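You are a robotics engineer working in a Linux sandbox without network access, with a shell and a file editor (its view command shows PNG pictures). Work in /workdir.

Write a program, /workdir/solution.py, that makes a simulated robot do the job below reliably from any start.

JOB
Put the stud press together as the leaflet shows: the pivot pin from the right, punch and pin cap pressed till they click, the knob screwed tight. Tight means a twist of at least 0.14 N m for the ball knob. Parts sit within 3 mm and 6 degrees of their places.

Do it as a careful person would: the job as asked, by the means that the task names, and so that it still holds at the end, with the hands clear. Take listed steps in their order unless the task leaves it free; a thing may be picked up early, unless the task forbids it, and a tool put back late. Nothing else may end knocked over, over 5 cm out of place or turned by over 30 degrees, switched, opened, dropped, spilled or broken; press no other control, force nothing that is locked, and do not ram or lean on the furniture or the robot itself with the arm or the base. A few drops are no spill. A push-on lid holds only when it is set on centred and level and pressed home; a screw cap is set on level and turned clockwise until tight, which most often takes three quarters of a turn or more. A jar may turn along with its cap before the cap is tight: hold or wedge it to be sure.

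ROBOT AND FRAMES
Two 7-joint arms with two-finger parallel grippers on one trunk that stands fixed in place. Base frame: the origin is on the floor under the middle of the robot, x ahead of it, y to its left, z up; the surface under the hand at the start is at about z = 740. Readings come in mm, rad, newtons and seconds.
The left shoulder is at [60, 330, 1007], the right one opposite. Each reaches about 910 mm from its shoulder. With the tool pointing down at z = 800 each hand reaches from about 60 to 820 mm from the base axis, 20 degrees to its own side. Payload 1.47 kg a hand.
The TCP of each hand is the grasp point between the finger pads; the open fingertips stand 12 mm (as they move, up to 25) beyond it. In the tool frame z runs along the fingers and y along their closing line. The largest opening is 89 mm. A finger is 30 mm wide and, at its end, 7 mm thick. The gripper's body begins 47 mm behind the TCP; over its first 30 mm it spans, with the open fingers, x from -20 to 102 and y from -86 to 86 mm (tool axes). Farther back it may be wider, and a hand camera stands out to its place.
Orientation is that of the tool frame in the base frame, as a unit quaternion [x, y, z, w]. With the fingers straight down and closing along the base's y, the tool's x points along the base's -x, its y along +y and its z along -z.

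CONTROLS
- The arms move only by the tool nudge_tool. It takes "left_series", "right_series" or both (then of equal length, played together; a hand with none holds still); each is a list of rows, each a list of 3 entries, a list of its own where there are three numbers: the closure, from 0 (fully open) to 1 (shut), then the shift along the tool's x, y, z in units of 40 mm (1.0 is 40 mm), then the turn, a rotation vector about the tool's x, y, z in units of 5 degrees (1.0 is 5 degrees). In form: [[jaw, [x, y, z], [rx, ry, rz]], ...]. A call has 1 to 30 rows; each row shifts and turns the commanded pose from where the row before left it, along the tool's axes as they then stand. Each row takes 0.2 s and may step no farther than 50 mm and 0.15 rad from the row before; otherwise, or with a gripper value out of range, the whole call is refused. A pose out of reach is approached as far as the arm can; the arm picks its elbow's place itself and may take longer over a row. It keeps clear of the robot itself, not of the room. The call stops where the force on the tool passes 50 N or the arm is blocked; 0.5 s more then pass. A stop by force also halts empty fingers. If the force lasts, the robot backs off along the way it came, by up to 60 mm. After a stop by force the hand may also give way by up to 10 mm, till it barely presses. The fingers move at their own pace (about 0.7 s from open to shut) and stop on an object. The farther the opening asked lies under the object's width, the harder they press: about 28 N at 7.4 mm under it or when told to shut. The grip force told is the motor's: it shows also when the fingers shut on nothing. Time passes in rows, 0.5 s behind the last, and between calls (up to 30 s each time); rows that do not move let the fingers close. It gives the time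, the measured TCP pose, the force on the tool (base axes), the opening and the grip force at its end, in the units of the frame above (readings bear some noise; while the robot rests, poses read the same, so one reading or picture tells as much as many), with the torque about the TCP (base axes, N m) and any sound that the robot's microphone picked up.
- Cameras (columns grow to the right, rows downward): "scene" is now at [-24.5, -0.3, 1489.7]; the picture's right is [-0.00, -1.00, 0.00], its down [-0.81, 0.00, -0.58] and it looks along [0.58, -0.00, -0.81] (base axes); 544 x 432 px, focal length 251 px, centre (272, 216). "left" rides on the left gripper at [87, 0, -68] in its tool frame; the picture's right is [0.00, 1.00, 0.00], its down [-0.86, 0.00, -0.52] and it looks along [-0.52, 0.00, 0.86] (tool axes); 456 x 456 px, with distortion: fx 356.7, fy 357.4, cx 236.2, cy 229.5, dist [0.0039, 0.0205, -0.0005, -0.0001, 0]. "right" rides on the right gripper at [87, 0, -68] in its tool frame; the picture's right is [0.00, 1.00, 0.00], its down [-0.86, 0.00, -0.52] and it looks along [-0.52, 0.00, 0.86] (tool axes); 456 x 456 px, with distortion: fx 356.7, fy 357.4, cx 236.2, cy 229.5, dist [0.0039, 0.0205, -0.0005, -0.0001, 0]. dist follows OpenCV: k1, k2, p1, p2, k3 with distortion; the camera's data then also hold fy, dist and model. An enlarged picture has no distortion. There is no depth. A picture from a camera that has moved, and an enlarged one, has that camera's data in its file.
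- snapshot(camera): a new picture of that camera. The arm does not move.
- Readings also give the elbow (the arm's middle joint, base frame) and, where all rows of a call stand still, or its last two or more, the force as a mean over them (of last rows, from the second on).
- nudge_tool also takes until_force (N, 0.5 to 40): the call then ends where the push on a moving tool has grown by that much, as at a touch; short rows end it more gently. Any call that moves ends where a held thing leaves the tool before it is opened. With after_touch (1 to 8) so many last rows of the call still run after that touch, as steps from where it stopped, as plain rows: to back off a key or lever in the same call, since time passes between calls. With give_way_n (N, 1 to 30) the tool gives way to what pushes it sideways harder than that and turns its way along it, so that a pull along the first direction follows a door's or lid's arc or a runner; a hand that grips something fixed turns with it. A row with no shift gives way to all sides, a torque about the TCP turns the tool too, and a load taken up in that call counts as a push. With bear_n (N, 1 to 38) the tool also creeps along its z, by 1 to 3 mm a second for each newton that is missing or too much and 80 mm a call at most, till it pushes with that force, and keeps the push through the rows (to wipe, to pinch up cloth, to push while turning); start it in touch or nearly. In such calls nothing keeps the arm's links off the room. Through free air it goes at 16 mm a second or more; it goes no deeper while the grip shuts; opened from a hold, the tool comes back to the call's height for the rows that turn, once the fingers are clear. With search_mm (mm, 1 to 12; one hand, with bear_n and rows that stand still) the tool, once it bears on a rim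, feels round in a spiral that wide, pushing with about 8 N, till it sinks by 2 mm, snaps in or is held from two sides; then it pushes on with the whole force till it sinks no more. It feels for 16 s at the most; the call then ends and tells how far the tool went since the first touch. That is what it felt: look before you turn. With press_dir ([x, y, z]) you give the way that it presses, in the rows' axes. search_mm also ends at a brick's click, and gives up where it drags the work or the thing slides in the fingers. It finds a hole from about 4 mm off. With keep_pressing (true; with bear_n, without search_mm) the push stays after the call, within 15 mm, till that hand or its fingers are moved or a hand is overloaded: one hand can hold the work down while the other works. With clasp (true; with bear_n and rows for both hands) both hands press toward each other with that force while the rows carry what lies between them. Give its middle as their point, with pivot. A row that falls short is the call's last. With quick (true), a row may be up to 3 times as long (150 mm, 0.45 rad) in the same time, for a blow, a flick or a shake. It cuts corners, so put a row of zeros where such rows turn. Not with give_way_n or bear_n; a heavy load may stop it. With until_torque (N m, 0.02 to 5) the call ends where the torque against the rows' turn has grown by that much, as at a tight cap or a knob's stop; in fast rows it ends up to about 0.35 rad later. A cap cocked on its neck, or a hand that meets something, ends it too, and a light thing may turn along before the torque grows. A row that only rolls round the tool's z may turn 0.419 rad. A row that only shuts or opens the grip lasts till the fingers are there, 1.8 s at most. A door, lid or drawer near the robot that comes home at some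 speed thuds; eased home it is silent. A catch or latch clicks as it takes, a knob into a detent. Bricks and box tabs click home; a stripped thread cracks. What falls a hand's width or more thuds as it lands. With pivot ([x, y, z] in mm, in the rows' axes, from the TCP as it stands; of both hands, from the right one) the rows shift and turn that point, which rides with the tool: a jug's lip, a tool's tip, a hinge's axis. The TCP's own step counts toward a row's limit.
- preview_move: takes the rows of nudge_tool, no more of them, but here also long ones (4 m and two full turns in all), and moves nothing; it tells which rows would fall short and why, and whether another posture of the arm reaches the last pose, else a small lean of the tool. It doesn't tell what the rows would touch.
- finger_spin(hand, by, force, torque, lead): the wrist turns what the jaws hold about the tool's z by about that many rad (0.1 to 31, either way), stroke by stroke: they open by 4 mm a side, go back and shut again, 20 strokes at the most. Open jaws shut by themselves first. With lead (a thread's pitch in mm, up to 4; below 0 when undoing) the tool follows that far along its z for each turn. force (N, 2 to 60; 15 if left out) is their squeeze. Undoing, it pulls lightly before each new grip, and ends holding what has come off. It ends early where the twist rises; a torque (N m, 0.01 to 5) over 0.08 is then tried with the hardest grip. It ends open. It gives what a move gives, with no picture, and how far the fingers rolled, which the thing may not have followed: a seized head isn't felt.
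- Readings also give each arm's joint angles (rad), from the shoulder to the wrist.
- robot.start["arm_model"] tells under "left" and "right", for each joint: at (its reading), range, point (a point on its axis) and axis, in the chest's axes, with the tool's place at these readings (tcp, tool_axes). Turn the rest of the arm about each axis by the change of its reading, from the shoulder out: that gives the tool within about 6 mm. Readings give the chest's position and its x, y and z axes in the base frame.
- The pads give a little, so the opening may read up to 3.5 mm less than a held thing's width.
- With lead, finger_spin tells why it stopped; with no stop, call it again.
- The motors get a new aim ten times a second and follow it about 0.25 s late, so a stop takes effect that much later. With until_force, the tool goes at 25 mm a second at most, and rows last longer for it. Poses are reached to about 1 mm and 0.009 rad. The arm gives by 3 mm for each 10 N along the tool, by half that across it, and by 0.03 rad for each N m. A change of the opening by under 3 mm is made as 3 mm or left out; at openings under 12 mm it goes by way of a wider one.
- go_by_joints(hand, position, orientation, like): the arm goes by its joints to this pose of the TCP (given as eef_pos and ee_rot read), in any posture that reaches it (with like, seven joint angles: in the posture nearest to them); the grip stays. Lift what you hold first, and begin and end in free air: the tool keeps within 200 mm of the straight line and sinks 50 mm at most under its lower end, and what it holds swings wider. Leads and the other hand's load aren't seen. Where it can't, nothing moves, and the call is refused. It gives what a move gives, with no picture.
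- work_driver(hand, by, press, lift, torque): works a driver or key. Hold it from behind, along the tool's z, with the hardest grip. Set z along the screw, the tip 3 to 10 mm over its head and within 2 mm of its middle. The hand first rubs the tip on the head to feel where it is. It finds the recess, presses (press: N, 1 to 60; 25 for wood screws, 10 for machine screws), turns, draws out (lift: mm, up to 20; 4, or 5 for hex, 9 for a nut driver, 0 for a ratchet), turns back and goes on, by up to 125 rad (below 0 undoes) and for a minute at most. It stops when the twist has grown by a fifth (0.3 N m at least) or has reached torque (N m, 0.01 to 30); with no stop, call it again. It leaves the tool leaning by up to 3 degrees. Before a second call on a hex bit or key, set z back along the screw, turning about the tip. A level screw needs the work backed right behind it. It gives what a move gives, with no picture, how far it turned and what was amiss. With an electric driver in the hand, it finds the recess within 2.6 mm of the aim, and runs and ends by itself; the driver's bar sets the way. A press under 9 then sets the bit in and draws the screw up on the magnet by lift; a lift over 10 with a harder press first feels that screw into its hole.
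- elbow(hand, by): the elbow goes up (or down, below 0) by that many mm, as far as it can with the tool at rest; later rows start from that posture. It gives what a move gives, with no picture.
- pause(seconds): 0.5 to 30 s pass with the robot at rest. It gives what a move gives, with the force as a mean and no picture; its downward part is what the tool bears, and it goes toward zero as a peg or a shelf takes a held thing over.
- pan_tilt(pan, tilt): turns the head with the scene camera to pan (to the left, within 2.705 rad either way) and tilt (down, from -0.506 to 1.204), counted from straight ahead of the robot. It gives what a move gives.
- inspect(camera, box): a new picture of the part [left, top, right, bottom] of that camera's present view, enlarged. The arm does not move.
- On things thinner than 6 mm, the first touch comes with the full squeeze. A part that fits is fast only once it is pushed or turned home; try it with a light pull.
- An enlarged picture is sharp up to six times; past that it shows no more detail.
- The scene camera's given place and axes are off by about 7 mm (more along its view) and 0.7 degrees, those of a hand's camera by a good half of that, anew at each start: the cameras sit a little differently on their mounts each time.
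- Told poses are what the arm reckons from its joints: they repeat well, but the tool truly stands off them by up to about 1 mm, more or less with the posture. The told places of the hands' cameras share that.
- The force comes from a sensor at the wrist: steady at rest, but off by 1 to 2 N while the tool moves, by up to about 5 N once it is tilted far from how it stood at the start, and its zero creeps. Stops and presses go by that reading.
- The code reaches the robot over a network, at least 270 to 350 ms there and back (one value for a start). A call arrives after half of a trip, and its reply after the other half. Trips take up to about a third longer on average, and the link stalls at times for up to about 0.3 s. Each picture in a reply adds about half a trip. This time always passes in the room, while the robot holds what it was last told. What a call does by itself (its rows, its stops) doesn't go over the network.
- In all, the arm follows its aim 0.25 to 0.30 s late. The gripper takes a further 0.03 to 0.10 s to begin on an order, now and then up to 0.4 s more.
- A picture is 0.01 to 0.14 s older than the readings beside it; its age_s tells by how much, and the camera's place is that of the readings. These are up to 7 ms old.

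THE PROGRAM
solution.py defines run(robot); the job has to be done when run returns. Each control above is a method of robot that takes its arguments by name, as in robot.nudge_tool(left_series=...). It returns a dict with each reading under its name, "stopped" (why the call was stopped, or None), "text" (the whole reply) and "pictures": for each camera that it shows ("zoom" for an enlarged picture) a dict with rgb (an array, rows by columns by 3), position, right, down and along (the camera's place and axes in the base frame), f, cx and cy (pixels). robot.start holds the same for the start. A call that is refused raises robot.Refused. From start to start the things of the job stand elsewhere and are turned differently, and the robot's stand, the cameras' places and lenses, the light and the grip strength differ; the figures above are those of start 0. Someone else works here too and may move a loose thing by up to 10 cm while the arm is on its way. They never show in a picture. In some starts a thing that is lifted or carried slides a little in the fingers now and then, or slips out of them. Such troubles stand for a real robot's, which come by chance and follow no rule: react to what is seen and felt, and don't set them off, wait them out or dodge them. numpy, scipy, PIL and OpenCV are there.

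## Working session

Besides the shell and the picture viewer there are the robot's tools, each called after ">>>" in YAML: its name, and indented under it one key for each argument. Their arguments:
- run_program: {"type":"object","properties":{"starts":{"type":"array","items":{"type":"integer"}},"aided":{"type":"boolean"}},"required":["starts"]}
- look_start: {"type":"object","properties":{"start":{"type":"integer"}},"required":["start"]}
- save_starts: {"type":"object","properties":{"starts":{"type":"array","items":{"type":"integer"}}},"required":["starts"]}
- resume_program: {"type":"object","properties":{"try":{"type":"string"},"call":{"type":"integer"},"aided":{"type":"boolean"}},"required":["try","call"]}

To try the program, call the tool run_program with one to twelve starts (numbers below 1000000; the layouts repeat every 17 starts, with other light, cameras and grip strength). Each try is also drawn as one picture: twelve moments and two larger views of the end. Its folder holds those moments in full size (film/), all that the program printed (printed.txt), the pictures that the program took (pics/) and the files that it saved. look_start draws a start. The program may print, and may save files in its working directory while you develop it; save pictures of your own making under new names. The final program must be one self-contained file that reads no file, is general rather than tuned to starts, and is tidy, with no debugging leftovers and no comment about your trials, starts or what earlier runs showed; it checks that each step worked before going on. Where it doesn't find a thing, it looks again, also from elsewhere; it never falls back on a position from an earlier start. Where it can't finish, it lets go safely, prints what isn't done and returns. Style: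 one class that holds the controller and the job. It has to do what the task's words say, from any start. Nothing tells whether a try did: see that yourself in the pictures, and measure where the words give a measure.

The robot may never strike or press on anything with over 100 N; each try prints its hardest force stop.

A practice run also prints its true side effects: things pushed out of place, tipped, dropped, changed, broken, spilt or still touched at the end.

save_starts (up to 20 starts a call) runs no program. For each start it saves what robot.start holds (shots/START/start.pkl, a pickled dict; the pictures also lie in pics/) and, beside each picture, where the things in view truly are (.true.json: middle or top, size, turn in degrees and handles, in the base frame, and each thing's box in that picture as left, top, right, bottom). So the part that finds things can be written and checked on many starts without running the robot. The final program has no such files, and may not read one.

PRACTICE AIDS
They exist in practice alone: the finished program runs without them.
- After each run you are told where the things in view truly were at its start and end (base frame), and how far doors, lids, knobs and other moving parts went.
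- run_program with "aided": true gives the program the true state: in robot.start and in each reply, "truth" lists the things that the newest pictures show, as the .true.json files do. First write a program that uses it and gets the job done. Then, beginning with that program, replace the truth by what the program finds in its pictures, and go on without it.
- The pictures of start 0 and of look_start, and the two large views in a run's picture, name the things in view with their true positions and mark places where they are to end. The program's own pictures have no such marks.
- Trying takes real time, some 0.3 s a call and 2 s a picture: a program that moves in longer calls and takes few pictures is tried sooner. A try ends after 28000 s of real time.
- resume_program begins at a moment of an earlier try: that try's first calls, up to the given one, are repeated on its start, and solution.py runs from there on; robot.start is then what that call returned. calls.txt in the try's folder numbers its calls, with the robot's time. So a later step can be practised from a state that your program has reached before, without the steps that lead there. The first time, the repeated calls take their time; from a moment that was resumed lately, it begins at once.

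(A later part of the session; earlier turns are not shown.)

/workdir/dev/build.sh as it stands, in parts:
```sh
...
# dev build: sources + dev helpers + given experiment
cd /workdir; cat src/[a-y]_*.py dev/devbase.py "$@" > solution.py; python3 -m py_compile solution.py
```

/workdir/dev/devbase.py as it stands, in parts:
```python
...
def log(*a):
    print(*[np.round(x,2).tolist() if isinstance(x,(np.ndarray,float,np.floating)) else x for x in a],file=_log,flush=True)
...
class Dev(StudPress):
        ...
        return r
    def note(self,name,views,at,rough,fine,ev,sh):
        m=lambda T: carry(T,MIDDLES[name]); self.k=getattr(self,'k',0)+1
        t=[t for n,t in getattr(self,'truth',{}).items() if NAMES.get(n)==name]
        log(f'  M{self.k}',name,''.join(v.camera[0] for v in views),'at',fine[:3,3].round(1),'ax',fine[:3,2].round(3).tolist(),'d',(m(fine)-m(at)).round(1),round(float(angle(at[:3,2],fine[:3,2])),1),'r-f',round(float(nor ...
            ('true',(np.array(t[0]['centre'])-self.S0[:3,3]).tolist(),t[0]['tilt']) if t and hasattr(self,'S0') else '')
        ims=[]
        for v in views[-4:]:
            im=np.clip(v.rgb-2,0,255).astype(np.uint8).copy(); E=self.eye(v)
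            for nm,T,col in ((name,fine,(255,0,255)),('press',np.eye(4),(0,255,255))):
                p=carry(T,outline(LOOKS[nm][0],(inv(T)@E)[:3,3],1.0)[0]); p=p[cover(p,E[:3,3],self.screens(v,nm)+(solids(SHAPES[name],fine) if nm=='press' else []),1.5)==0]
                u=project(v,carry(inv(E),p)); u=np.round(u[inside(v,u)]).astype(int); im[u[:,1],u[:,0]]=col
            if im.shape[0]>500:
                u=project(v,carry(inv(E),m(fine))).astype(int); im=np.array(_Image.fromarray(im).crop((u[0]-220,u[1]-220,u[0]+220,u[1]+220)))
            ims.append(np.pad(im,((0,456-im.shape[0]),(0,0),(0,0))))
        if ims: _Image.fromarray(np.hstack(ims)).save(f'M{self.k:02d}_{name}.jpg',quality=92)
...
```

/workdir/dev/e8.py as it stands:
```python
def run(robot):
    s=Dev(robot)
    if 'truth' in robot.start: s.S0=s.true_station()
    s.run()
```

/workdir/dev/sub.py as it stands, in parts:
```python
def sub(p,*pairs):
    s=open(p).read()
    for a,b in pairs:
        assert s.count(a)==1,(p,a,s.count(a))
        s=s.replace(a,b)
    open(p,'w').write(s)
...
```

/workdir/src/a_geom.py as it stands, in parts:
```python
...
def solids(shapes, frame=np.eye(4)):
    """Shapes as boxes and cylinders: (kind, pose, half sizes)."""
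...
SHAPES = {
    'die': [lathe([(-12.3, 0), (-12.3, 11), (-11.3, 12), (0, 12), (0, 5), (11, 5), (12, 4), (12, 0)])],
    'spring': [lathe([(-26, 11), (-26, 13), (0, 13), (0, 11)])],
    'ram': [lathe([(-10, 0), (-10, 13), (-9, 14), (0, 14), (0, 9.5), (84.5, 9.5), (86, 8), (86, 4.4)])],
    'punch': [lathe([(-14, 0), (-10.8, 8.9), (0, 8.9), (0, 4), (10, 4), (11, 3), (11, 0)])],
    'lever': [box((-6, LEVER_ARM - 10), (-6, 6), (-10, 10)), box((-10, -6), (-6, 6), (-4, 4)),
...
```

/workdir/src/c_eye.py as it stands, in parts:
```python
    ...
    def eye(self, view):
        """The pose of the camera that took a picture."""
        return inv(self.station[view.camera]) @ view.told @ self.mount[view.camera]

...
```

```bash
cd /workdir && cat src/d_job.py
```

```text
    # ------------------------------------------------------------ taking parts

    def best(self, hand, paths, things, widths, extra=0.0, tries=24):
        """Of some paths the one with the most room and the best posture, as a plan."""
        paths = np.array(paths)
        gaps = np.min([self.hand_gap(paths.reshape(-1, 4, 4), width, things) for width in widths], axis=0)
        gaps = gaps.reshape(len(paths), -1)
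        costs = np.maximum(10 - gaps, 0).mean(1) * 0.25 + np.where(gaps.min(1) > 0.4, extra, np.inf)
        order = [i for i in np.argsort(costs)[:tries] if np.isfinite(costs[i])]
        plans = [Plan(costs[i] + cost, paths[i], posture)
                 for i, (cost, posture) in zip(order, self.postures(hand, paths[order], things) if order else [])]
        return min([Plan(np.inf, None, None)] + plans, key=lambda plan: plan.cost)

    def spins(self, name):
        return [pose(turn=(0, 0, turn)) for turn in range(0, 360, 15 if name in ROUND else 360)]

    def plan_pick(self, hand, name, grip, width, at=None, things=None, alone=False):
        at = self.place(name) if at is None else at
        paths = [[at @ spin @ inv(grip) @ pose((0, 0, -back)) for back in (55, 25, 0)] for spin in self.spins(name)]
        return self.best(hand, paths, things or self.room(hand, [name], alone and not self.held), (width + SPARE, width))

    def plan_fit(self, hand, name, grip, width, alone=False):
        """A way to the part's place on which the hand's camera can see it."""
        paths, blind, backs = [], [], (HOVER[name], min(HOVER[name], 0))
        for spin in self.spins(name):
            hover, home = (self.goals[name] @ pose((0, 0, -back)) @ spin @ inv(grip) for back in backs)
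            paths.append([hover @ pose((0, 0, -45)), hover, home])
            blind.append(cover(self.goals[name][None, :3, 3] - 5 * self.goals[name][:3, 2], (home @ CAMERA)[:3, 3], solids(FRAME, self.frame))[0])
        things = self.room(hand, [name] + ['ram'] * (name == 'punch'), alone)
        return self.best(hand, paths, things, (width + 8, width), 2.0 * np.sign(blind))

    def lose(self, name, trouble):
        self.parts.pop(name, None)
        raise RuntimeError(trouble)

    def pick(self, hand, name, grip, width):
        """Takes a part from where it lies, or from the other hand."""
        giver, plan = self.holder(name), self.plan_pick(hand, name, grip, width)
        if plan.path is None:
            raise RuntimeError(f'the {hand} hand finds no room at the {name}')
        self.open_to(hand, width + SPARE)
        self.travel(hand, plan.path[0], plan.posture)
        before = self.place(name)
        if giver:
            self.measure(name, self.hands, (3, 1, 3), (2, 5, 2))
        elif name not in self.done and self.measure(name, [hand], (3, 3, 0.6), (0.5, 0.5, 4)).max() < 0.1:
            self.lose(name, f'the {name} is no longer where it was')
        target = self.place(name) @ inv(before) @ plan.path[-1]
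        self.slide(hand, target @ pose((0, 0, -35)))
        if not self.slide(hand, target, until_force=7):
            self.lose(name, f'the {hand} hand met something on its way to the {name}')
        self.open_to(hand, 0)
        if not -4 < self.width(hand) - width < 2:
            self.lose(name, f'the {hand} hand missed the {name}')
        if giver:
            self.let_go(giver)
        self.held[hand] = name, grip
        self.parts.pop(name)

    def let_go(self, hand, back=50):
        name, grip = self.held.pop(hand)
        self.parts[name] = self.tool(hand) @ grip
        self.open_to(hand, self.width(hand) + SPARE)
        self.slide(hand, self.tool(hand) @ pose((0, 0, -back)), 12)

    def pass_over(self, giver, grips):
        """Holds a part out and takes it with the other hand in one of these grips; tells if there was a way."""
        taker, (name, grip) = self.other(giver), self.held[giver]
        offers = [[pose((-30, 0, 290), (-SIDE[giver] * pitch, 0, 0)) @ pose(turn=(0, 180, 0)) @ pose(turn=(0, 0, roll))]
                  for pitch in (90, 50, 10) for roll in range(0, 360, 45)]
        found = self.postures(giver, offers, self.room(giver, alone=True))
        droop = [2 * (name == 'ram') * norm((offer[0] @ grip)[:2, 2]) for offer in offers]
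        choices = []
        for i in np.argsort([cost + sag for (cost, _), sag in zip(found, droop)]):
            cost, posture = found[i]
            if np.isfinite(cost) and sum(np.isfinite(choice[0]) for choice in choices) < 6:
                things = self.room(taker, alone=True) + self.body(giver, posture, ARM_MARGIN)
                choices += [(cost + droop[i] + 0.3 * k
                             + self.plan_pick(taker, name, *new, offers[i][0] @ grip, things).cost, i, k)
                            for k, new in enumerate(grips)]
        cost, i, k = min(choices + [(np.inf, 0, 0)])
        if np.isfinite(cost):
            self.park(taker)
            self.travel(giver, offers[i][0], found[i][1])
            self.pick(taker, name, *grips[k])
        return np.isfinite(cost)

    def lay_down(self, hand):
        """Sets what a hand holds down on a free spot of the board, or into its socket."""
        (name, grip), things = self.held[hand], self.room(hand)
        rests = self.resting(name, np.mgrid[-100:120:25, -150:220:25].reshape(2, -1).T, np.arange(0, 360, 30))
        points = carry(rests, skin(solids(SHAPES[name]), 12))
        room = distance(points + UP * 14, solids(BOARD[:1]) + [t for t in self.fixtures() if t[2][1] < 200], 40).min(1)
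        stable = (abs(rests[:, 2, 2]) > 0.99) | (rests[:, 2, 2] < 0)
        rests = rests[(room > 20) & stable & (abs(points[..., :2]).max(1) < (132, 240)).all(1)]
        tools = np.array([rest @ spin @ inv(grip) for rest in rests for spin in self.spins(name)]).reshape(-1, 4, 4)
        tools = list(self.rng.permutation(tools[tools[:, 2, 2] < -0.6])[:300])
        tools += [SOCKETS[name] @ spin @ inv(grip) for spin in self.spins(name) if name in SOCKETS]
        plan = self.best(hand, [[pose(UP * 55) @ tool, tool] for tool in tools], things, [self.width(hand) + SPARE],
                         np.array([norm(tool[:2, 3] + (60, 0)) / 100 + 3 * norm((tool @ grip)[:2, 2]) for tool in tools]))
        if plan.path is None:
            raise RuntimeError(f'no room to lay the {name} down')
        self.travel(hand, plan.path[0], plan.posture)
        self.push_in(hand, plan.path[1], -UP, 3, 4)
        self.let_go(hand)

    def fitting_grips(self, name, hands):
        """The grips from which these hands can fit a part, as (cost, hand, grip)."""
        ways = [(self.plan_fit(hand, name, *grip, True).cost + 0.8 * k, hand, grip)
                for hand in hands for k, grip in enumerate(HEAD_GRIPS[name])]
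        return [way for way in ways if np.isfinite(way[0])]

    def easiest(self, name, ways):
        """Of some (cost, hand, grip) the hand and grip that take a part best; None if there's no room for any."""
        costs = [np.inf if hand in self.held else cost + self.plan_pick(hand, name, *grip, alone=True).cost
                 for cost, hand, grip in ways]
        return ways[np.argmin(costs)][1:] if np.isfinite(min(costs + [np.inf])) else None

    def fetch(self, name, hands):
        """Gets a part into one of these hands so that it can be fitted; tells the hand."""
        fitting, stems = self.fitting_grips(name, hands), STEM_GRIPS.get(name, [])
        finals = {hand: [grip for _, fitter, grip in fitting if fitter == hand] for hand in self.hands}
        for turn in range(8):
            hand = self.holder(name)
            if not hand:
                fits = {hand: min([cost for cost, fitter, _ in fitting if fitter == hand] + [8]) for hand in self.hands}
                way = self.easiest(name, fitting) or not self.held and (
                    self.easiest(name, [(fits[self.other(hand)], hand, grip) for hand in self.hands for grip in stems])
                    or self.easiest(name, [(fits[hand], hand, grip) for hand in self.hands for grip in HEAD_GRIPS[name]]))
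                if not way:
                    raise RuntimeError(f'no hand can take the {name}')
                hand, grip = way
                if not self.held:
                    self.park(self.other(hand))
                self.pick(hand, name, *grip)
                self.slide(hand, pose(UP * 55) @ self.tool(hand))
            grip = self.held[hand][1]
            if any(angle(grip[:3, 2], final[:3, 2]) < 25 and norm(grip[:3, 3] - final[:3, 3]) < 12 for final, _ in finals[hand]):
                return hand
            if name == 'knob' or not (self.pass_over(hand, finals[self.other(hand)])
                                      or turn % 4 < 3 and self.pass_over(hand, stems + HEAD_GRIPS[name])):
                self.lay_down(hand)
        raise RuntimeError(f"the {name} can't be gripped the right way")

    # ------------------------------------------------------------ fitting parts

    def tool_for(self, name, back):
        """The tool's pose that holds a part so many mm before its place."""
        hand, goal = self.holder(name), self.goals[name] @ pose((0, 0, -back))
        return (realigned(self.place(name), goal) if name in ROUND else goal) @ inv(self.held[hand][1])

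    def sits(self, name, short=0):
        """Whether a part is in its place, or in line and no more than so many mm short of it."""
        off = inv(self.goals[name]) @ self.place(name)
        off[2, 3] -= np.clip(off[2, 3], -short, 0)
        return norm(off[:3, 3]) < (3.5 if name == 'spring' else 2.7) and angle(off[:3, 2], UP) < 6

    def present(self, name, backs=(20, 0), focus=None):
        """Holds a part in line before its place, as the cameras see it from each distance back."""
        hand = self.holder(name)
        helper = self.other(hand)
        if helper not in self.held:
            self.park(helper)
        plan = self.plan_fit(hand, name, self.held[hand][1], self.width(hand))
        if plan.path is None:
            raise RuntimeError(f'no room to fit the {name}')
        self.travel(hand, plan.path[0], plan.posture)
        self.slide(hand, plan.path[1] @ pose((0, 0, -backs[0])))
        if helper not in self.held:
            swept = [solid for tool in plan.path for solid in solids(sum(gripper(self.width(hand) + SPARE), []), tool)]
            points = carry(np.array([self.place(name), self.goals[name]]), np.array(WATCHED[name], float)).reshape(-1, 3)
            self.watch(helper, points, points[0] - (self.tool(hand) @ CAMERA)[:3, 3], swept, name)
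        if name == 'knob':
            self.measure('lever', self.plain, (0.5, 1.5, 0.7), (0.5, 0.5, 1), ((130, 0, -10), 62))
            self.goals[name] = pose(carry(self.parts['lever'], np.array([LEVER_ARM, 0, -10])), DOWN)
        for back, size in zip(backs, (1, 0.4)):
            if size < 1:
                self.slide(hand, self.tool_for(name, HOVER[name]) @ pose((0, 0, -back)), 8)
            self.measure(name, self.plain, np.multiply((3, 1, 3), size), np.multiply((1.5, 4, 1.5), size), focus)
        self.slide(hand, self.tool_for(name, HOVER[name]) @ pose((0, 0, -backs[-1])), 8)

    def push_in(self, hand, home, axis, force, slack, pitch=0.45, mate=None):
        """Takes the tool along an axis to a pose; where it meets a rim, it tries again a little to each side.

        A mate is (hand, span): that hand holds what the rims in this span before home belong to, and does the searching.
        """
        across = np.linalg.svd([axis])[2][1:]
        rim, middle, aside, tries = np.inf, np.zeros(3), np.zeros(3), 0
        while tries < 40:
            self.slide(hand, pose(aside + axis * 2.5) @ home, 1.5, until_force=force)
            short = (home[:3, 3] - self.tool(hand)[:3, 3]) @ axis
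            if short < slack:
                return True
            if short < rim - 1.5:
                rim, middle, tries, rest = short, aside, 0, mate and self.tool(mate[0])
            tries += 1
            shift = pitch * np.sqrt(tries) * np.array([np.cos(2.4 * tries), np.sin(2.4 * tries)]) @ across
            shared = mate and mate[1][0] < rim < mate[1][1]
            aside = middle + (0 if shared else shift)
            self.slide(hand, pose(aside - axis * (rim + 2)) @ home)
            if shared:
                self.slide(mate[0], pose(shift) @ rest)
        return False

    def seat(self, name, force=4, slack=1.5, **options):
        """Pushes a part that is in line into its place."""
        if not self.push_in(self.holder(name), self.tool_for(name, 0), self.goals[name][:3, 2], force, slack, **options):
            raise RuntimeError(f"the {name} doesn't go in")

    def check(self, name, short=0):
        """Makes sure that the cameras see a part in its place; if they don't, one looks from close by."""
        for again in False, True:
            self.parts[name] = self.goals[name]
            if again:
                self.clear()
                self.follow_frame()
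                hand = 'left' if name == 'cap' or 'right' in self.held else 'right'
                self.watch(hand, carry(self.goals[name], np.array(WATCHED[name], float)), name=name)
            seen = self.measure(name, self.plain, (1.5,) * 3, (2,) * 3).max() > 0.1
            if seen and self.sits(name, short):
                return
        if name in self.done:
            self.done.remove(name)
        if not seen:
            del self.parts[name]
        raise RuntimeError(f"the {name} isn't in its place")

    def together(self, *rows):
        """Moves both hands at once through rows of {hand: shift}."""
        self.aim.clear()
        self.call('nudge_tool', **{
            hand + '_series': [[self.jaw[hand], (row[hand] @ self.tool(hand)[:3, :3] / 40).tolist(), [0, 0, 0]] for row in rows]
            for hand in self.hands})

    def touch(self, hand, name):
        """Sets the shut fingertips on a part's head."""
        plan = self.plan_pick(hand, name, grasp(0, 0, fingertip(0) - SHAPES[name][0][2][0, 0]), 0)
        if plan.path is None:
            raise RuntimeError(f'the {hand} hand finds no room at the {name}')
        self.open_to(hand, 0)
        self.travel(hand, plan.path[0], plan.posture)
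        self.slide(hand, plan.path[-1] @ pose((0, 0, -8)))
        self.slide(hand, plan.path[-1] @ pose((0, 0, 3)), 1.5, until_force=2.5)

    # ------------------------------------------------------------ the leaflet's steps

    def drop_in(self, name):
        """Sets the die, the spring or the ram into its place from above."""
        hand = self.fetch(name, self.hands)
        self.present(name)
        self.seat(name, pitch=0.6)
        self.let_go(hand)
        self.check(name)

    def fit_punch(self, name):
        """One hand holds the punch under the lifted ram, the other sets the ram down on it, and both push."""
        if self.holder(name):  # a push in vain leaves it too deep between the pads
            self.pass_over(self.holder(name), STEM_GRIPS[name])
        hand = self.fetch(name, self.hands)
        helper = self.other(hand)
        self.present(name, (30,))
        self.pick(helper, 'ram', *HEAD_GRIPS['ram'][0])
        outside, raised, clicks = self.tool(hand), pose(UP * 19) @ self.tool(helper), self.clicks
        try:
            self.slide(helper, raised, 8)
            if not (self.slide(hand, self.tool_for(name, HOVER[name]), 6, until_force=6)
                    and self.push_in(helper, self.tool_for('ram', -HOVER[name]), -UP, 4, 3.5)):
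                raise RuntimeError("the punch doesn't enter the ram")
            # Pushed slowly the punch would slide in the pads, so the push is a brisk one with a run-up.
            self.together({hand: UP * -2, helper: UP * 7})
            self.together({hand: UP * 24, helper: UP * -30}, {hand: UP * -22, helper: UP * 18})
            if self.clicks == clicks:
                raise RuntimeError("the punch doesn't click")
            self.let_go(hand, 30)
        except RuntimeError:
            self.slide(helper, raised, 8)
            self.slide(hand, outside)
            raise
        finally:
            if helper in self.held:
                self.slide(helper, self.tool_for('ram', -1), 4, until_force=4)
                self.let_go(helper)
            self.parts['ram'] = self.goals['ram']
        self.check(name)

    def fit_lever(self, name):
        """The left hand slides the lever lengthwise into the fork and holds it while the right one sets the pin."""
        if not self.easiest('pin', self.fitting_grips('pin', ['right'])):
            if 'left' in self.held:
                self.lay_down('left')
            self.lay_down(self.fetch('pin', ['right']))
        hand, focus = self.fetch(name, ['left']), ((20, 0, 0), 60)
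        self.present(name, focus=focus)
        for shift in (-33, 0, 30), (-33, 0, 3):
            self.slide(hand, pose(shift) @ self.tool_for(name, 0), 10)
        self.measure(name, self.plain, (1, 0.5, 1), (0.5, 1, 0.5), focus)
        if not self.push_in(hand, pose((-2.5, 0, 3)) @ self.tool_for(name, 0), self.frame[:3, 0], 2.5, 2.5, 0.4):
            raise RuntimeError("the lever doesn't go into the fork")
        self.measure(name, self.plain, (1, 0.3, 1), (0.5, 1, 0.3), focus)
        self.slide(hand, self.tool_for(name, 0), 1)
        self.fetch('pin', ['right'])
        self.present('pin')
        self.seat('pin', 2.5, pitch=0.3, mate=(hand, (12, 34)))
        self.let_go('right')
        self.let_go(hand)
        self.check('pin', 5)
        self.check(name)

    def fit_cap(self, name):
        """The left hand sets the cap on the pin's tip; then the fingertips of both hands squeeze the two."""
        placed = not self.holder(name) and self.sits(name, 4)
        if not placed:
            self.fetch(name, ['left'])
            self.present(name)
        self.touch('right', 'pin')
        if not placed:
            self.seat(name, 3, 3)
            self.let_go('left')
        self.touch('left', name)
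        clicks, ways = self.clicks, {'left': -self.frame[:3, 1], 'right': self.frame[:3, 1]}
        rest = {hand: self.force(hand) for hand in ways}
        for push in range(6, 37, 5):
            self.together({hand: way * 0.45 * (push - (rest[hand] - self.force(hand)) @ way) for hand, way in ways.items()})
            if self.clicks > clicks:
                break
        self.together(*[{hand: way * -15 for hand, way in ways.items()}] * 4)
        if self.clicks == clicks:
            raise RuntimeError("the cap doesn't click")
        self.check(name)
        self.check('pin')

    def fit_knob(self, name):
        """Spins the knob down its stud, tries its twist, and leaves the lever in the middle of its play."""
        if not self.holder(name) and self.sits(name, 10):
            hand, grip = self.easiest(name, self.fitting_grips(name, self.hands)) or self.lose(name, 'no room at the knob')
            self.pick(hand, name, *grip)
        else:
            hand = self.fetch(name, self.hands)
            self.present(name)
            self.seat(name, 3, 10)
        self.park(self.other(hand))
        self.held.pop(hand)
        self.parts[name] = self.goals[name]
        self.goals[name] = pose(-self.frame[:3, 1] * carry(inv(self.frame), self.goals[name][:3, 3])[1]) @ self.goals[name]
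        ball = self.goals[name] @ inv(grasp(0, 0, 14, -22))
        for _ in range(10):
            stop = self.call('finger_spin', hand=hand, by=8, force=20, torque=TWIST, lead=1.25)['stopped']
            self.aim[hand], self.jaw[hand] = None, 1 - self.width(hand) / 89
            self.slide(hand, realigned(self.tool(hand), ball), 2)
            if stop and self.twist(hand) > TWIST - 0.025:
                break
        else:
            raise RuntimeError("the knob doesn't get tight")
        self.slide(hand, self.tool(hand) @ pose((0, 0, -50)))
        self.check(name)

    def twist(self, hand):
        """The torque that the knob stands when the fingers try to turn it on."""
        start = self.tool(hand)
        self.open_to(hand, 0)
        rest = np.array(self.stay(hand, 3)[hand + '_ft_torque'])
        for _ in range(12):
            self.nudge(hand, [[1, [0, 0, 0], [0, 0, 0.2]]] + [[1, [0, 0, 0], [0, 0, 0]]] * 2)
            torque = (self.read[hand + '_ft_torque'] - rest)[2]
            print('twist', torque, self.width(hand))
            if torque > TWIST:
                break
        self.open_to(hand, 48)
        return torque

    # ------------------------------------------------------------ the job

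    def recover(self):
        """Backs both hands away from where a step went wrong."""
        for hand in self.latest, self.other(self.latest):
            name = self.held.get(hand, [None])[0]
            if name is None:
                if self.jaw[hand] == 1:
                    self.open_to(hand, self.width(hand) + SPARE)
                self.slide(hand, self.tool(hand) @ pose((0, 0, -45)), until_force=12)
                continue
            way, off = self.goals[name][:3, 2], self.place(name)[:3, 3] - self.goals[name][:3, 3]
            if norm(off) < HOVER[name] + 10 and not self.slide(
                    hand, pose(way * -(HOVER[name] + 10 + off @ way)) @ self.tool(hand), 4, until_force=8):
                self.let_go(hand)

    def assemble(self):
        """Takes the leaflet's steps in their order, each again where it fails."""
        steps = {'die': self.drop_in, 'spring': self.drop_in, 'ram': self.drop_in, 'punch': self.fit_punch,
                 'lever': self.fit_lever, 'cap': self.fit_cap, 'knob': self.fit_knob}
        failures, doubted = collections.Counter(), None
        while len(self.done) < len(SHAPES):
            name = next(name for name in steps if name not in self.done) if self.white else 'press'
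            try:
                if name == 'press':
                    self.set_up()
                    continue
                self.clear()
                for hand in [hand for hand in self.held if self.held[hand][0] != name]:
                    self.lay_down(hand)
                    self.park(hand)
                self.follow_frame()
                if doubted:
                    part, doubted = doubted, None
                    self.check(part, 5)
                    continue
                self.survey()
                if name in ('cap', 'knob') or self.holder(name) or not self.sits(name):
                    steps[name](name)
                self.done += [part for part in ([name, 'pin'] if name == 'lever' else [name]) if part not in self.done]
                self.checkpoint(name)
            except (RuntimeError, self.robot.Refused) as trouble:
                print(f'At the {name}: {trouble}.')
                failures[name] += 1
                doubted = 'spring' if name == 'ram' and 'spring' in self.done else None
                self.safely(self.recover)
                if failures[name] > 5:
                    return

    def safely(self, action, *arguments):
        try:
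            action(*arguments)
        except (RuntimeError, self.robot.Refused) as trouble:
            print(f'While clearing up: {trouble}.')

    def run(self):
        self.assemble()
        for hand in list(self.held):
            self.safely(self.lay_down, hand)
        self.safely(self.clear)
        missing = [name for name in SHAPES if name not in self.done]
        print(f"Not fitted: {', '.join(missing)}." if missing else 'The stud press is put together.')
```

```bash
cd /workdir && python3 - <<'E'
exec(open('dev/sub.py').read())
sub('dev/devbase.py',
("for nm,T,col in ((name,fine,(255,0,255)),('press',np.eye(4),(0,255,255))):","for nm,T,col in ((name,fine,(255,0,255)),('frame',self.frame,(0,255,255)))[:1 if name=='frame' else 2]:"),
("(solids(SHAPES[name],fine) if nm=='press' else [])","(solids(SHAPES[name],fine) if nm=='frame' and name!='frame' else [])"),
("    def note(self,name,views,at,rough,fine,ev,sh):\n","    def note(self,*a):\n        try: self.note_(*a)\n        except Exception as e: log('NOTE FAILED',repr(e))\n    def note_(self,name,views,at,rough,fine,ev,sh):\n"))
E
cat dev/sub.py; dev/build.sh dev/e8.py; ls runs | tail -8; cat dev/l.sh; cat dev/kinsim.py; cat dev/fake.py
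```

```text
def sub(p,*pairs):
    s=open(p).read()
    for a,b in pairs:
        assert s.count(a)==1,(p,a,s.count(a))
        s=s.replace(a,b)
    open(p,'w').write(s)
def between(p,a,b):
    s=open(p).read(); i=s.index(a); return s[i:s.index(b,i)]
037_start16
037_start4
038_start34
038_start35
038_start37
038_start43
038_start47
038_start48
#!/bin/bash
# compact log: l.sh run from [to]
F="$2" W=${W:-230} /workdir/dev/last.sh $1 | grep -v "go_by.*dq[0-9.]*$" | sed "s/{'until_force': \([0-9.]*\)}/uf\1/; s/stopped in row/st/; s/ r-f [0-9.]*//; s/nudge //; s/: force$//" | awk -v to="${3:-NEVER}" 'NR>2 && $0 ~ to {exit} {print}'
import sys,time
exec(open('/workdir/dev/offl.py').read())
class Kin(StudPress):
    """kinematics only; vision is perfect"""
    def setq(s,h,q,T=None):
        T=s.station[h]@(s.forward(h,q[None])[0][0] if T is None else T)
        s.read[h+'_joint angles']=q.tolist(); s.read[h+'_eef_pos']=T[:3,3].tolist(); s.read[h+'_ee_rot']=Rotation.from_matrix(T[:3,:3]).as_quat().tolist()
    def ik(s,h,T,q):
        lim=s.limits; s.limits=lambda h: np.transpose(s.robot.start['arm_model'][h]['range'])+np.array([[0.05],[-0.05]])
        q2,e=s.inverse(h,T[None],q[None],25); del s.limits
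        if e[0]==0: print('   IK MISS',h,T[:3,3].round()); 
        return q2[0]
    def call(s,c,**k):
        s.n=getattr(s,'n',0)+1; stop=None
        if c=='go_by_joints':
            h=k['hand']; T=np.eye(4); T[:3,:3]=Rotation.from_quat(k['orientation']).as_matrix(); T[:3,3]=k['position']; T=inv(s.station[h])@T
            s.setq(h,s.ik(h,T,np.array(k['like'])),T)
        elif c=='nudge_tool':
            for h in s.hands:
                for jaw,d,r in k.get(h+'_series',[]):
                    T=s.tool(h)@pose(np.array(d)*40,np.array(r)*5); s.setq(h,s.ik(h,T,s.joints(h)),T)
                    s.read[h+'_grip_width']=max(89*(1-jaw),s.want.get(h,0))
            if 'left_series' in k and 'right_series' in k: s.clicks+=1
        elif c=='finger_spin': stop='twist'
        return dict(stopped=stop,text='')
    want={}
    def pick(s,h,name,grip,width):
        i=[i for i,g in enumerate(HEAD_GRIPS[name]+STEM_GRIPS.get(name,[])) if g[0] is grip]
        s.picks.append(h[0]+str(i[0])); s.want={**s.want,h:width}; super().pick(h,name,grip,width)
    def lay_down(s,h): n=s.held[h][0]; super().lay_down(h); s.picks.append('v%s'%s.parts[n][:2,3].round().astype(int).tolist())
    def let_go(s,h,back=50): s.want={**s.want,h:0}; super().let_go(h,back)
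    def force(s,h): return np.zeros(3)
    def twist(s,h): return 1
    def measure(s,name,*a,**k): return np.ones(1)
    def check(s,name,short=0): s.parts[name]=s.goals[name]
    def survey(s): pass
    def follow_frame(s): pass
    def lose(s,name,t): raise RuntimeError(t)
    def checkpoint(s,name): s.out.append(f"{name}:{''.join(s.picks)}:{time.time()-s.t:.0f}"); s.t=time.time(); s.picks=[]
    def route(s,h,g,m):
        t=time.time(); w=super().route(h,g,m)
        if time.time()-t>5: print('   slow route',h,len(w),round(time.time()-t,1))
        return w
def kin(n):
    s=Kin(Fake(n)); t=truth(n); c=t['press frame']['centre']; S=s.S0=pose((c[0]-10,c[1],749)); s.station=dict.fromkeys(s.station,S); s.picks=[]; s.out=[]; s.t=time.time()
    s.parts,s.leaflet=pickle.load(open('/workdir/dev/layouts.pkl','rb'))[n]; s.white={'scene':1}
    s.parts={k:s.settled(k,v) for k,v in s.parts.items()}
    for h in s.hands: s.open_to(h,89); s.park(h)
    return s
V=False
if __name__=='__main__':
    for n in map(int,sys.argv[1:]):
        s=kin(n); t0=time.time(); s.assemble(); s.clear()
        print(n,' '.join(s.out),s.n,round(time.time()-t0),flush=True)
import pickle, json, sys, glob, os
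import numpy as np
src=''.join(open(f).read() for f in sorted(glob.glob('/workdir/src/[a-y]_*.py')))
exec(compile(src,'src','exec'))
class Fake:
    class Refused(Exception): pass
    def __init__(s,n):
        s.start=pickle.load(open(f'/workdir/shots/{n}/start.pkl','rb'))
def truth(n):
    out={}
    for f in glob.glob(f'/workdir/shots/{n}/pics/*.true.json'):
        d=json.load(open(f))
        for t in (d if isinstance(d,list) else d.get('things',d.get('truth'))): out[t['name']]=t
    return out
def make(n):
    s=StudPress(Fake(n)); t=truth(n); c=t['press frame']['centre']; S=pose((c[0]-10,c[1],749))
    s.station={'left':S,'right':S,'scene':S}; s.parts=dict(SOCKETS); s.S0=S; s.T=t
    return s
```

>>> run_program:
  starts: [34,35,37,43,47,48]
  aided: true

```text
start 34: the program did not end by itself; ended at 77 s after 53 calls; force stops 0; side effects: none; picture: runs/039_start34/film.png
truly, at the start (base frame, mm): cup die middle [450.0, -235.0, 791.0], turned -90.0 degrees; return spring middle [640.0, 61.0, 752.0], turned -87.0 degrees; press ram middle [516.0, 111.0, 797.0], turned -79.0 degrees; press lever middle [477.0, -155.0, 765.0], turned -90.0 degrees; pivot pin middle [560.0, -235.0, 777.0], turned 90.0 degrees; stud punch middle [505.0, -235.0, 792.0], turned -90.0 degrees; pin cap middle [463.0, 137.0, 756.0], turned -43.0 degrees; ball knob middle [403.0, 54.0, 768.0], turned -170.0 degrees; press frame middle [480.0, -40.0, 857.0], turned -90.0 degrees; press board middle [475.0, -40.0, 765.0], turned -90.0 degrees; yellow t-shirt middle [410.0, -427.0, 766.0], its own corners (two of the hem, then the upper outer ends) [[466.0, -382.0, 760.0], [464.0, -414.0, 745.0], [407.0, -399.0, 745.0], [464.0, -531.0, 745.0]], the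 middle of its top edge [376.0, -443.0, 748.0], 23% lying open; folded teal t-shirt middle [485.0, 336.0, 770.0], turned -89.0 degrees; folded teal t-shirt middle [491.0, 342.0, 750.0], turned -91.0 degrees; shirt tray middle [520.0, -435.0, 760.0], turned -90.0 degrees; red t-shirt middle [636.0, -427.0, 767.0], its own corners (two of the hem, then the upper outer ends) [[725.0, -408.0, 746.0], [654.0, -349.0, 759.0], [580.0, -340.0, 755.0], [671.0, -529.0, 745.0]], the middle of its top edge [528.0, -395.0, 758.0], 24% lying open
truly, at the end (base frame, mm): cup die middle [450.0, -235.0, 791.0], turned -90.0 degrees; return spring middle [640.0, 61.0, 752.0], turned -87.0 degrees; press ram middle [516.0, 111.0, 797.0], turned -79.0 degrees; press lever middle [477.0, -155.0, 765.0], turned -90.0 degrees; pivot pin middle [560.0, -235.0, 777.0], turned 90.0 degrees; stud punch middle [505.0, -235.0, 792.0], turned -90.0 degrees; pin cap middle [463.0, 137.0, 756.0], turned -43.0 degrees; ball knob middle [403.0, 54.0, 768.0], turned -170.0 degrees; yellow t-shirt middle [410.0, -427.0, 766.0], its own corners (two of the hem, then the upper outer ends) [[466.0, -382.0, 760.0], [464.0, -414.0, 745.0], [407.0, -399.0, 745.0], [464.0, -531.0, 745.0]], the middle of its top edge [376.0, -443.0, 748.0], 23% lying open; folded teal t-shirt middle [485.0, 336.0, 770.0], turned -89.0 degrees; folded teal t-shirt middle [491.0, 342.0, 750.0], turned -91.0 degrees; shirt tray middle [520.0, -435.0, 760.0], turned -90.0 degrees

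start 35: the program ran to its end; ended at 627 s after 350 calls; force stops 0; side effects: none; picture: runs/039_start35/film.png
truly, at the start (base frame, mm): cup die middle [400.0, -185.0, 791.0], turned -90.0 degrees; return spring middle [308.0, 117.0, 762.0], turned -117.0 degrees; press ram middle [399.0, 244.0, 797.0], turned 9.0 degrees; press lever middle [355.0, -98.0, 765.0], turned -108.0 degrees; pivot pin middle [510.0, -185.0, 777.0], turned 90.0 degrees; stud punch middle [455.0, -185.0, 792.0], turned -90.0 degrees; pin cap middle [276.0, 169.0, 747.0], turned 164.0 degrees; ball knob middle [340.0, 177.0, 768.0], turned -152.0 degrees; press frame middle [430.0, 10.0, 857.0], turned -90.0 degrees; press board middle [425.0, 10.0, 765.0], turned -90.0 degrees; yellow t-shirt middle [360.0, -377.0, 766.0], its own corners (two of the hem, then the upper outer ends) [[416.0, -332.0, 760.0], [413.0, -364.0, 745.0], [357.0, -349.0, 745.0], [414.0, -481.0, 745.0]], the middle of its top edge [326.0, -393.0, 748.0], 23% lying open; shirt tray middle [470.0, -385.0, 760.0], turned -90.0 degrees; red t-shirt middle [585.0, -378.0, 767.0], its own corners (two of the hem, then the upper outer ends) [[674.0, -358.0, 746.0], [604.0, -299.0, 759.0], [530.0, -290.0, 755.0], [620.0, -479.0, 745.0]], the middle of its top edge [478.0, -345.0, 758.0], 24% lying open; folded teal t-shirt middle [435.0, 386.0, 770.0], turned -89.0 degrees; folded teal t-shirt middle [441.0, 391.0, 750.0], turned -91.0 degrees
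truly, at the end (base frame, mm): cup die middle [420.0, 8.0, 801.0], turned -44.0 degrees; return spring middle [420.0, 8.0, 920.0], turned -143.0 degrees; press ram middle [420.0, 8.0, 895.0], turned -60.0 degrees; press lever middle [374.0, 8.0, 958.0], turned -89.0 degrees; pivot pin middle [458.0, 7.0, 954.0], turned 1.0 degrees; pin cap middle [276.0, 169.0, 747.0], turned 164.0 degrees; ball knob middle [340.0, 177.0, 768.0], turned -152.0 degrees; yellow t-shirt middle [360.0, -377.0, 766.0], its own corners (two of the hem, then the upper outer ends) [[416.0, -332.0, 760.0], [413.0, -364.0, 745.0], [357.0, -349.0, 745.0], [414.0, -481.0, 745.0]], the middle of its top edge [326.0, -393.0, 748.0], 23% lying open; folded teal t-shirt middle [435.0, 386.0, 770.0], turned -89.0 degrees; folded teal t-shirt middle [441.0, 391.0, 750.0], turned -91.0 degrees; shirt tray middle [470.0, -385.0, 760.0], turned -90.0 degrees; address label middle [533.0, -635.0, 815.0], turned -90.0 degrees; red t-shirt middle [585.0, -378.0, 767.0], its own corners (two of the hem, then the upper outer ends) [[674.0, -358.0, 746.0], [604.0, -299.0, 759.0], [530.0, -290.0, 755.0], [620.0, -479.0, 745.0]], the middle of its top edge [478.0, -345.0, 758.0], 24% lying open

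start 37: the program did not end by itself; ended at 76 s after 53 calls; force stops 0; side effects: none; picture: runs/039_start37/film.png
truly, at the start (base frame, mm): cup die middle [450.0, -235.0, 791.0], turned -90.0 degrees; return spring middle [347.0, 101.0, 762.0], turned -147.0 degrees; press ram middle [673.0, 196.0, 752.0], turned 105.0 degrees; press lever middle [425.0, -187.0, 765.0], turned 95.0 degrees; pivot pin middle [560.0, -235.0, 777.0], turned 90.0 degrees; stud punch middle [505.0, -235.0, 792.0], turned -90.0 degrees; pin cap middle [430.0, 110.0, 756.0], turned 60.0 degrees; ball knob middle [483.0, 56.0, 768.0], turned -88.0 degrees; press frame middle [480.0, -40.0, 857.0], turned -90.0 degrees; press board middle [475.0, -40.0, 765.0], turned -90.0 degrees; yellow t-shirt middle [410.0, -427.0, 766.0], its own corners (two of the hem, then the upper outer ends) [[466.0, -382.0, 760.0], [464.0, -414.0, 745.0], [407.0, -399.0, 745.0], [464.0, -531.0, 745.0]], the middle of its top edge [376.0, -443.0, 748.0], 23% lying open; folded teal t-shirt middle [485.0, 336.0, 770.0], turned -89.0 degrees; folded teal t-shirt middle [491.0, 342.0, 750.0], turned -91.0 degrees; shirt tray middle [520.0, -435.0, 760.0], turned -90.0 degrees; red t-shirt middle [636.0, -427.0, 767.0], its own corners (two of the hem, then the upper outer ends) [[725.0, -408.0, 746.0], [654.0, -349.0, 759.0], [580.0, -340.0, 755.0], [671.0, -529.0, 745.0]], the middle of its top edge [528.0, -395.0, 758.0], 24% lying open
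truly, at the end (base frame, mm): cup die middle [450.0, -235.0, 791.0], turned -90.0 degrees; return spring middle [347.0, 101.0, 762.0], turned -147.0 degrees; press ram middle [673.0, 196.0, 752.0], turned 105.0 degrees; press lever middle [425.0, -187.0, 765.0], turned 95.0 degrees; pivot pin middle [560.0, -235.0, 777.0], turned 90.0 degrees; stud punch middle [505.0, -235.0, 792.0], turned -90.0 degrees; pin cap middle [430.0, 110.0, 756.0], turned 60.0 degrees; ball knob middle [483.0, 56.0, 768.0], turned -88.0 degrees; yellow t-shirt middle [410.0, -427.0, 766.0], its own corners (two of the hem, then the upper outer ends) [[466.0, -382.0, 760.0], [464.0, -414.0, 745.0], [407.0, -399.0, 745.0], [464.0, -531.0, 745.0]], the middle of its top edge [376.0, -443.0, 748.0], 23% lying open; folded teal t-shirt middle [485.0, 336.0, 770.0], turned -89.0 degrees; folded teal t-shirt middle [491.0, 342.0, 750.0], turned -91.0 degrees; shirt tray middle [520.0, -435.0, 760.0], turned -90.0 degrees

start 43: the program ran to its end; ended at 1099 s after 525 calls; force stops 0; side effects: none; picture: runs/039_start43/film.png
truly, at the start (base frame, mm): cup die middle [400.0, -135.0, 791.0], turned -90.0 degrees; return spring middle [309.0, 245.0, 762.0], turned -35.0 degrees; press ram middle [612.0, 200.0, 782.0], turned 156.0 degrees; press lever middle [427.0, -55.0, 765.0], turned -90.0 degrees; pivot pin middle [510.0, -135.0, 777.0], turned 90.0 degrees; stud punch middle [455.0, -135.0, 792.0], turned -90.0 degrees; pin cap middle [373.0, 218.0, 756.0], turned 91.0 degrees; ball knob middle [296.0, 159.0, 768.0], turned 26.0 degrees; press frame middle [430.0, 60.0, 857.0], turned -90.0 degrees; yellow t-shirt middle [360.0, -327.0, 766.0],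 its own corners (two of the hem, then the upper outer ends) [[416.0, -282.0, 760.0], [414.0, -314.0, 745.0], [357.0, -299.0, 745.0], [414.0, -431.0, 745.0]], the middle of its top edge [326.0, -343.0, 748.0], 23% lying open; press board middle [425.0, 60.0, 765.0], turned -90.0 degrees; shirt tray middle [470.0, -335.0, 760.0], turned -90.0 degrees; folded teal t-shirt middle [435.0, 436.0, 770.0], turned -89.0 degrees; red t-shirt middle [585.0, -327.0, 767.0], its own corners (two of the hem, then the upper outer ends) [[675.0, -308.0, 746.0], [604.0, -249.0, 759.0], [530.0, -240.0, 755.0], [621.0, -429.0, 745.0]], the middle of its top edge [478.0, -295.0, 758.0], 24% lying open
truly, at the end (base frame, mm): return spring middle [420.0, 57.0, 920.0], turned -14.0 degrees; press ram middle [420.0, 57.0, 895.0], turned 80.0 degrees; press lever middle [375.0, 56.0, 958.0], turned -89.0 degrees; pin cap middle [458.0, 80.0, 954.0], turned -180.0 degrees; ball knob middle [293.0, 55.0, 980.0], turned 36.0 degrees; folded teal t-shirt middle [435.0, 436.0, 770.0], turned -89.0 degrees; yellow t-shirt middle [360.0, -327.0, 766.0], its own corners (two of the hem, then the upper outer ends) [[416.0, -282.0, 760.0], [414.0, -314.0, 745.0], [357.0, -299.0, 745.0], [414.0, -431.0, 745.0]], the middle of its top edge [326.0, -343.0, 748.0], 23% lying open; folded teal t-shirt middle [441.0, 442.0, 750.0], turned -91.0 degrees; address label middle [533.0, -585.0, 815.0], turned -90.0 degrees; shirt tray middle [470.0, -335.0, 760.0], turned -90.0 degrees; brown mailer left inner wall middle [365.0, -631.0, 741.0], turned to 0.0 degrees (shut 90.0, open 0.0); red t-shirt middle [585.0, -327.0, 767.0], its own corners (two of the hem, then the upper outer ends) [[675.0, -308.0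, 746.0], [604.0, -249.0, 759.0], [530.0, -240.0, 755.0], [621.0, -429.0, 745.0]], the middle of its top edge [478.0, -295.0, 758.0], 24% lying open; label feeder middle [576.0, -585.0, 777.0], turned -90.0 degrees
truly, parts that move: brown mailer left inner wall turns from 90 (shut) to 0 (open) degrees: 0 at the start, 0 to 0 on the way, 0 at the end

start 47: the program did not end by itself; ended at 81 s after 53 calls; force stops 0; side effects: none; picture: runs/039_start47/film.png
truly, at the start (base frame, mm): cup die middle [450.0, -235.0, 791.0], turned -90.0 degrees; return spring middle [606.0, 110.0, 762.0], turned 57.0 degrees; press ram middle [373.0, -184.0, 797.0], turned 72.0 degrees; press lever middle [513.0, -167.0, 765.0], turned -100.0 degrees; pivot pin middle [560.0, -235.0, 777.0], turned 90.0 degrees; stud punch middle [505.0, -235.0, 792.0], turned -90.0 degrees; pin cap middle [446.0, 133.0, 756.0], turned 144.0 degrees; ball knob middle [320.0, 114.0, 759.0], turned -110.0 degrees; yellow t-shirt middle [410.0, -427.0, 766.0], its own corners (two of the hem, then the upper outer ends) [[466.0, -382.0, 760.0], [464.0, -414.0, 745.0], [407.0, -399.0, 745.0], [464.0, -531.0, 745.0]], the middle of its top edge [376.0, -443.0, 748.0], 23% lying open; shirt tray middle [520.0, -435.0, 760.0], turned -90.0 degrees; press frame middle [480.0, -40.0, 857.0], turned -90.0 degrees; red t-shirt middle [636.0, -427.0, 767.0], its own corners (two of the hem, then the upper outer ends) [[725.0, -408.0, 746.0], [654.0, -349.0, 759.0], [580.0, -340.0, 755.0], [671.0, -529.0, 745.0]], the middle of its top edge [528.0, -395.0, 758.0], 24% lying open; press board middle [475.0, -40.0, 765.0], turned -90.0 degrees; folded teal t-shirt middle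 [485.0, 336.0, 770.0], turned -89.0 degrees; folded teal t-shirt middle [491.0, 342.0, 750.0], turned -91.0 degrees; address label middle [583.0, -685.0, 815.0], turned -90.0 degrees
truly, at the end (base frame, mm): cup die middle [450.0, -235.0, 791.0], turned -90.0 degrees; return spring middle [606.0, 110.0, 762.0], turned 57.0 degrees; press ram middle [373.0, -184.0, 797.0], turned 72.0 degrees; press lever middle [513.0, -167.0, 765.0], turned -100.0 degrees; pivot pin middle [560.0, -235.0, 777.0], turned 90.0 degrees; stud punch middle [505.0, -235.0, 792.0], turned -90.0 degrees; pin cap middle [446.0, 133.0, 756.0], turned 144.0 degrees; ball knob middle [320.0, 114.0, 759.0], turned -110.0 degrees; yellow t-shirt middle [410.0, -427.0, 766.0], its own corners (two of the hem, then the upper outer ends) [[466.0, -382.0, 760.0], [464.0, -414.0, 745.0], [407.0, -399.0, 745.0], [464.0, -531.0, 745.0]], the middle of its top edge [376.0, -443.0, 748.0], 23% lying open; folded teal t-shirt middle [485.0, 336.0, 770.0], turned -89.0 degrees; folded teal t-shirt middle [491.0, 342.0, 750.0], turned -91.0 degrees; shirt tray middle [520.0, -435.0, 760.0], turned -90.0 degrees

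start 48: the program ran to its end; ended at 776 s after 459 calls; force stops 0; side effects: press pin is still touched; picture: runs/039_start48/film.png
truly, at the start (base frame, mm): cup die middle [500.0, -235.0, 791.0], turned -90.0 degrees; return spring middle [532.0, 55.0, 762.0], turned -90.0 degrees; press ram middle [680.0, -50.0, 788.0], turned -31.0 degrees; press lever middle [527.0, -155.0, 765.0], turned -90.0 degrees; pivot pin middle [610.0, -235.0, 777.0], turned 90.0 degrees; stud punch middle [555.0, -235.0, 792.0], turned -90.0 degrees; pin cap middle [352.0, 127.0, 747.0], turned 54.0 degrees; ball knob middle [459.0, 92.0, 768.0], turned 16.0 degrees; press frame middle [530.0, -40.0, 857.0], turned -90.0 degrees; folded teal t-shirt middle [535.0, 336.0, 770.0], turned -89.0 degrees; folded teal t-shirt middle [541.0, 342.0, 750.0], turned -91.0 degrees; press board middle [525.0, -40.0, 765.0], turned -90.0 degrees; yellow t-shirt middle [460.0, -427.0, 766.0], its own corners (two of the hem, then the upper outer ends) [[516.0, -382.0, 760.0], [514.0, -414.0, 745.0], [457.0, -399.0, 745.0], [514.0, -531.0, 745.0]], the middle of its top edge [426.0, -443.0, 748.0], 23% lying open; shirt tray middle [570.0, -435.0, 760.0], turned -90.0 degrees; stud press leaflet middle [821.0, 223.0, 873.0], turned -93.0 degrees
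truly, at the end (base frame, mm): cup die middle [520.0, -40.0, 801.0], turned -60.0 degrees; return spring middle [520.0, -40.0, 920.0], turned -135.0 degrees; press ram middle [520.0, -40.0, 895.0], turned -167.0 degrees; press lever middle [500.0, -141.0, 765.0], turned 90.0 degrees; pivot pin middle [344.0, -422.0, 1084.0], turned -16.0 degrees; pin cap middle [352.0, 127.0, 747.0], turned 54.0 degrees; ball knob middle [459.0, 92.0, 768.0], turned 16.0 degrees; yellow t-shirt middle [460.0, -427.0, 766.0], its own corners (two of the hem, then the upper outer ends) [[516.0, -382.0, 760.0], [514.0, -414.0, 745.0], [457.0, -399.0, 745.0], [514.0, -531.0, 745.0]], the middle of its top edge [426.0, -443.0, 748.0], 23% lying open; folded teal t-shirt middle [535.0, 336.0, 770.0], turned -89.0 degrees; folded teal t-shirt middle [541.0, 342.0, 750.0], turned -91.0 degrees; shirt tray middle [570.0, -435.0, 760.0], turned -90.0 degrees
```

```bash
cd /workdir; for s in 34 37 47; do echo == $s; ls runs/039_start$s | head -30 | tr '\n' ' '; tail -n 12 runs/039_start$s/printed.txt | cut -c1-250; tail -n 8 runs/039_start$s/log.txt | cut -c1-250; done
```

```text
== 34
M01_frame.jpg M02_lever.jpg M03_knob.jpg calls.txt film film.png log.txt pics printed.txt solution.py #49 t72 go_by r [0.3, -149.9, 224.5] w 88.7 F [0.1, 0.1, 0.3]  ('dq', 0.03, [1.5, -0.9, -1.6, 2.5, 0.7, 0.8, -2.1]) 
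#50 inspect right
#51 t74 go_by r [-131.0, -163.9, 323.4] w 88.7 F [-0.4, 0.6, -0.2]  ('dq', 0.01, [1.5, -1.1, -1.1, 2.2, -0.0, 1.5, -2.3]) 
#52 t76 go_by r [-125.5, -383.2, 377.3] w 88.7 F [-0.4, 0.4, -0.1]  ('dq', 0.04, [1.5, -1.3, -0.7, 2.0, -0.8, 2.2, -2.4]) 
#53 inspect scene
  M1 frame s at [-0.1, -0.0, -0.0] ax [-0.0, 0.0, 1.0] d [-0.1, -0.0, -0.0] 0.0 r-f 0.4 ev [0.41] sh [0.92] ('true', [10.0, 0.0, 108.0], 0)
  M2 lever sllrr at [90.0, -114.9, 10.3] ax [-0.001, -0.008, -1.0] d [0.0, 0.0, 0.0] 0.0 r-f 0.0 ev [0.44, 0.11, 0.06, 0.52, 0.47] sh  ('true', [7.0, -115.0, 16.0], 0)
  M3 knob sllrr at [-67.0, 95.0, -0.1] ax [0.009, 0.064, -0.998] d [0.0, 0.0, 0.0] 0.0 r-f 0.0 ev [0.46, 0.44, 0.57, 0.07, 0.29] sh  ('true', [-67.0, 94.0, 19.0], 0)
== 37
M01_frame.jpg M02_lever.jpg M03_knob.jpg M04_cap.jpg calls.txt film film.png log.txt pics printed.txt solution.py #50 inspect right
#51 t74 go_by r [-132.2, -165.2, 321.9] w 88.8 F [0.1, 0.5, -0.1]  ('dq', 0.01, [1.5, -1.1, -1.1, 2.2, -0.0, 1.5, -2.2]) 
#52 t75 go_by r [-126.9, -383.4, 374.4] w 88.8 F [0.0, 0.5, 0.4]  ('dq', 0.04, [1.5, -1.3, -0.7, 2.0, -0.8, 2.2, -2.4]) 
#53 inspect scene
  M1 frame s at [-0.0, 0.1, -0.0] ax [0.0, 0.0, 1.0] d [-0.0, 0.1, -0.0] 0.0 r-f 0.5 ev [0.4] sh [0.95] ('true', [10.0, 0.0, 108.0], 0)
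  M2 lever sllrr at [-127.8, -155.3, 7.3] ax [0.023, -0.029, -0.999] d [0.0, 0.0, 0.0] 0.0 r-f 0.0 ev [0.36, 0.03, 0.0, 0.52, 0.51] sh  ('true', [-45.0, -147.0, 16.0], 0)
  M3 knob sllrr at [13.1, 97.9, -0.2] ax [-0.004, 0.115, -0.993] d [0.0, 0.0, 0.0] 0.0 r-f 0.0 ev [0.44, 0.56, 0.57, 0.28, 0.0] sh  ('true', [13.0, 96.0, 19.0], 0)
  M4 cap sllrr at [-39.5, 150.0, 0.7] ax [0.042, 0.007, -0.999] d [0.0, 0.0, 0.0] 0.0 r-f 0.0 ev [0.46, 0.6, 0.55, -0.0, 0.0] sh  ('true', [-40.0, 150.0, 7.0], 0)
== 47
M01_frame.jpg calls.txt film film.png log.txt pics printed.txt solution.py #47 t71 go_by r [1.5, -126.8, 294.0] w 88.9 F [-1.5, -0.2, -0.2]  ('dq', 0.04, [1.3, -0.5, -1.1, 2.2, 0.4, 1.0, -0.1]) 
#48 t73 go_by r [5.7, -146.7, 270.0] w 88.9 F [-1.5, -0.9, -0.4]  ('dq', 0.0, [1.4, -0.7, -1.4, 2.3, 0.6, 0.9, -1.1]) 
#49 t75 go_by r [-0.1, -150.0, 225.0] w 88.9 F [-2.1, -0.9, -0.6]  ('dq', 0.03, [1.5, -0.9, -1.6, 2.5, 0.7, 0.8, -2.1]) 
#50 inspect right
#51 t79 go_by r [-131.5, -166.1, 321.7] w 88.9 F [-1.5, -0.3, -0.3]  ('dq', 0.01, [1.5, -1.1, -1.1, 2.2, -0.0, 1.5, -2.2]) 
#52 t81 go_by r [-126.4, -383.8, 373.2] w 88.9 F [-0.3, -0.3, -0.4]  ('dq', 0.04, [1.5, -1.3, -0.7, 2.0, -0.8, 2.2, -2.4]) 
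#53 inspect scene
  M1 frame s at [-0.2, 0.1, -0.0] ax [-0.0, 0.0, 1.0] d [-0.2, 0.1, -0.0] 0.0 r-f 0.4 ev [0.45] sh [0.94] ('true', [10.0, 0.0, 108.0], 0)
```

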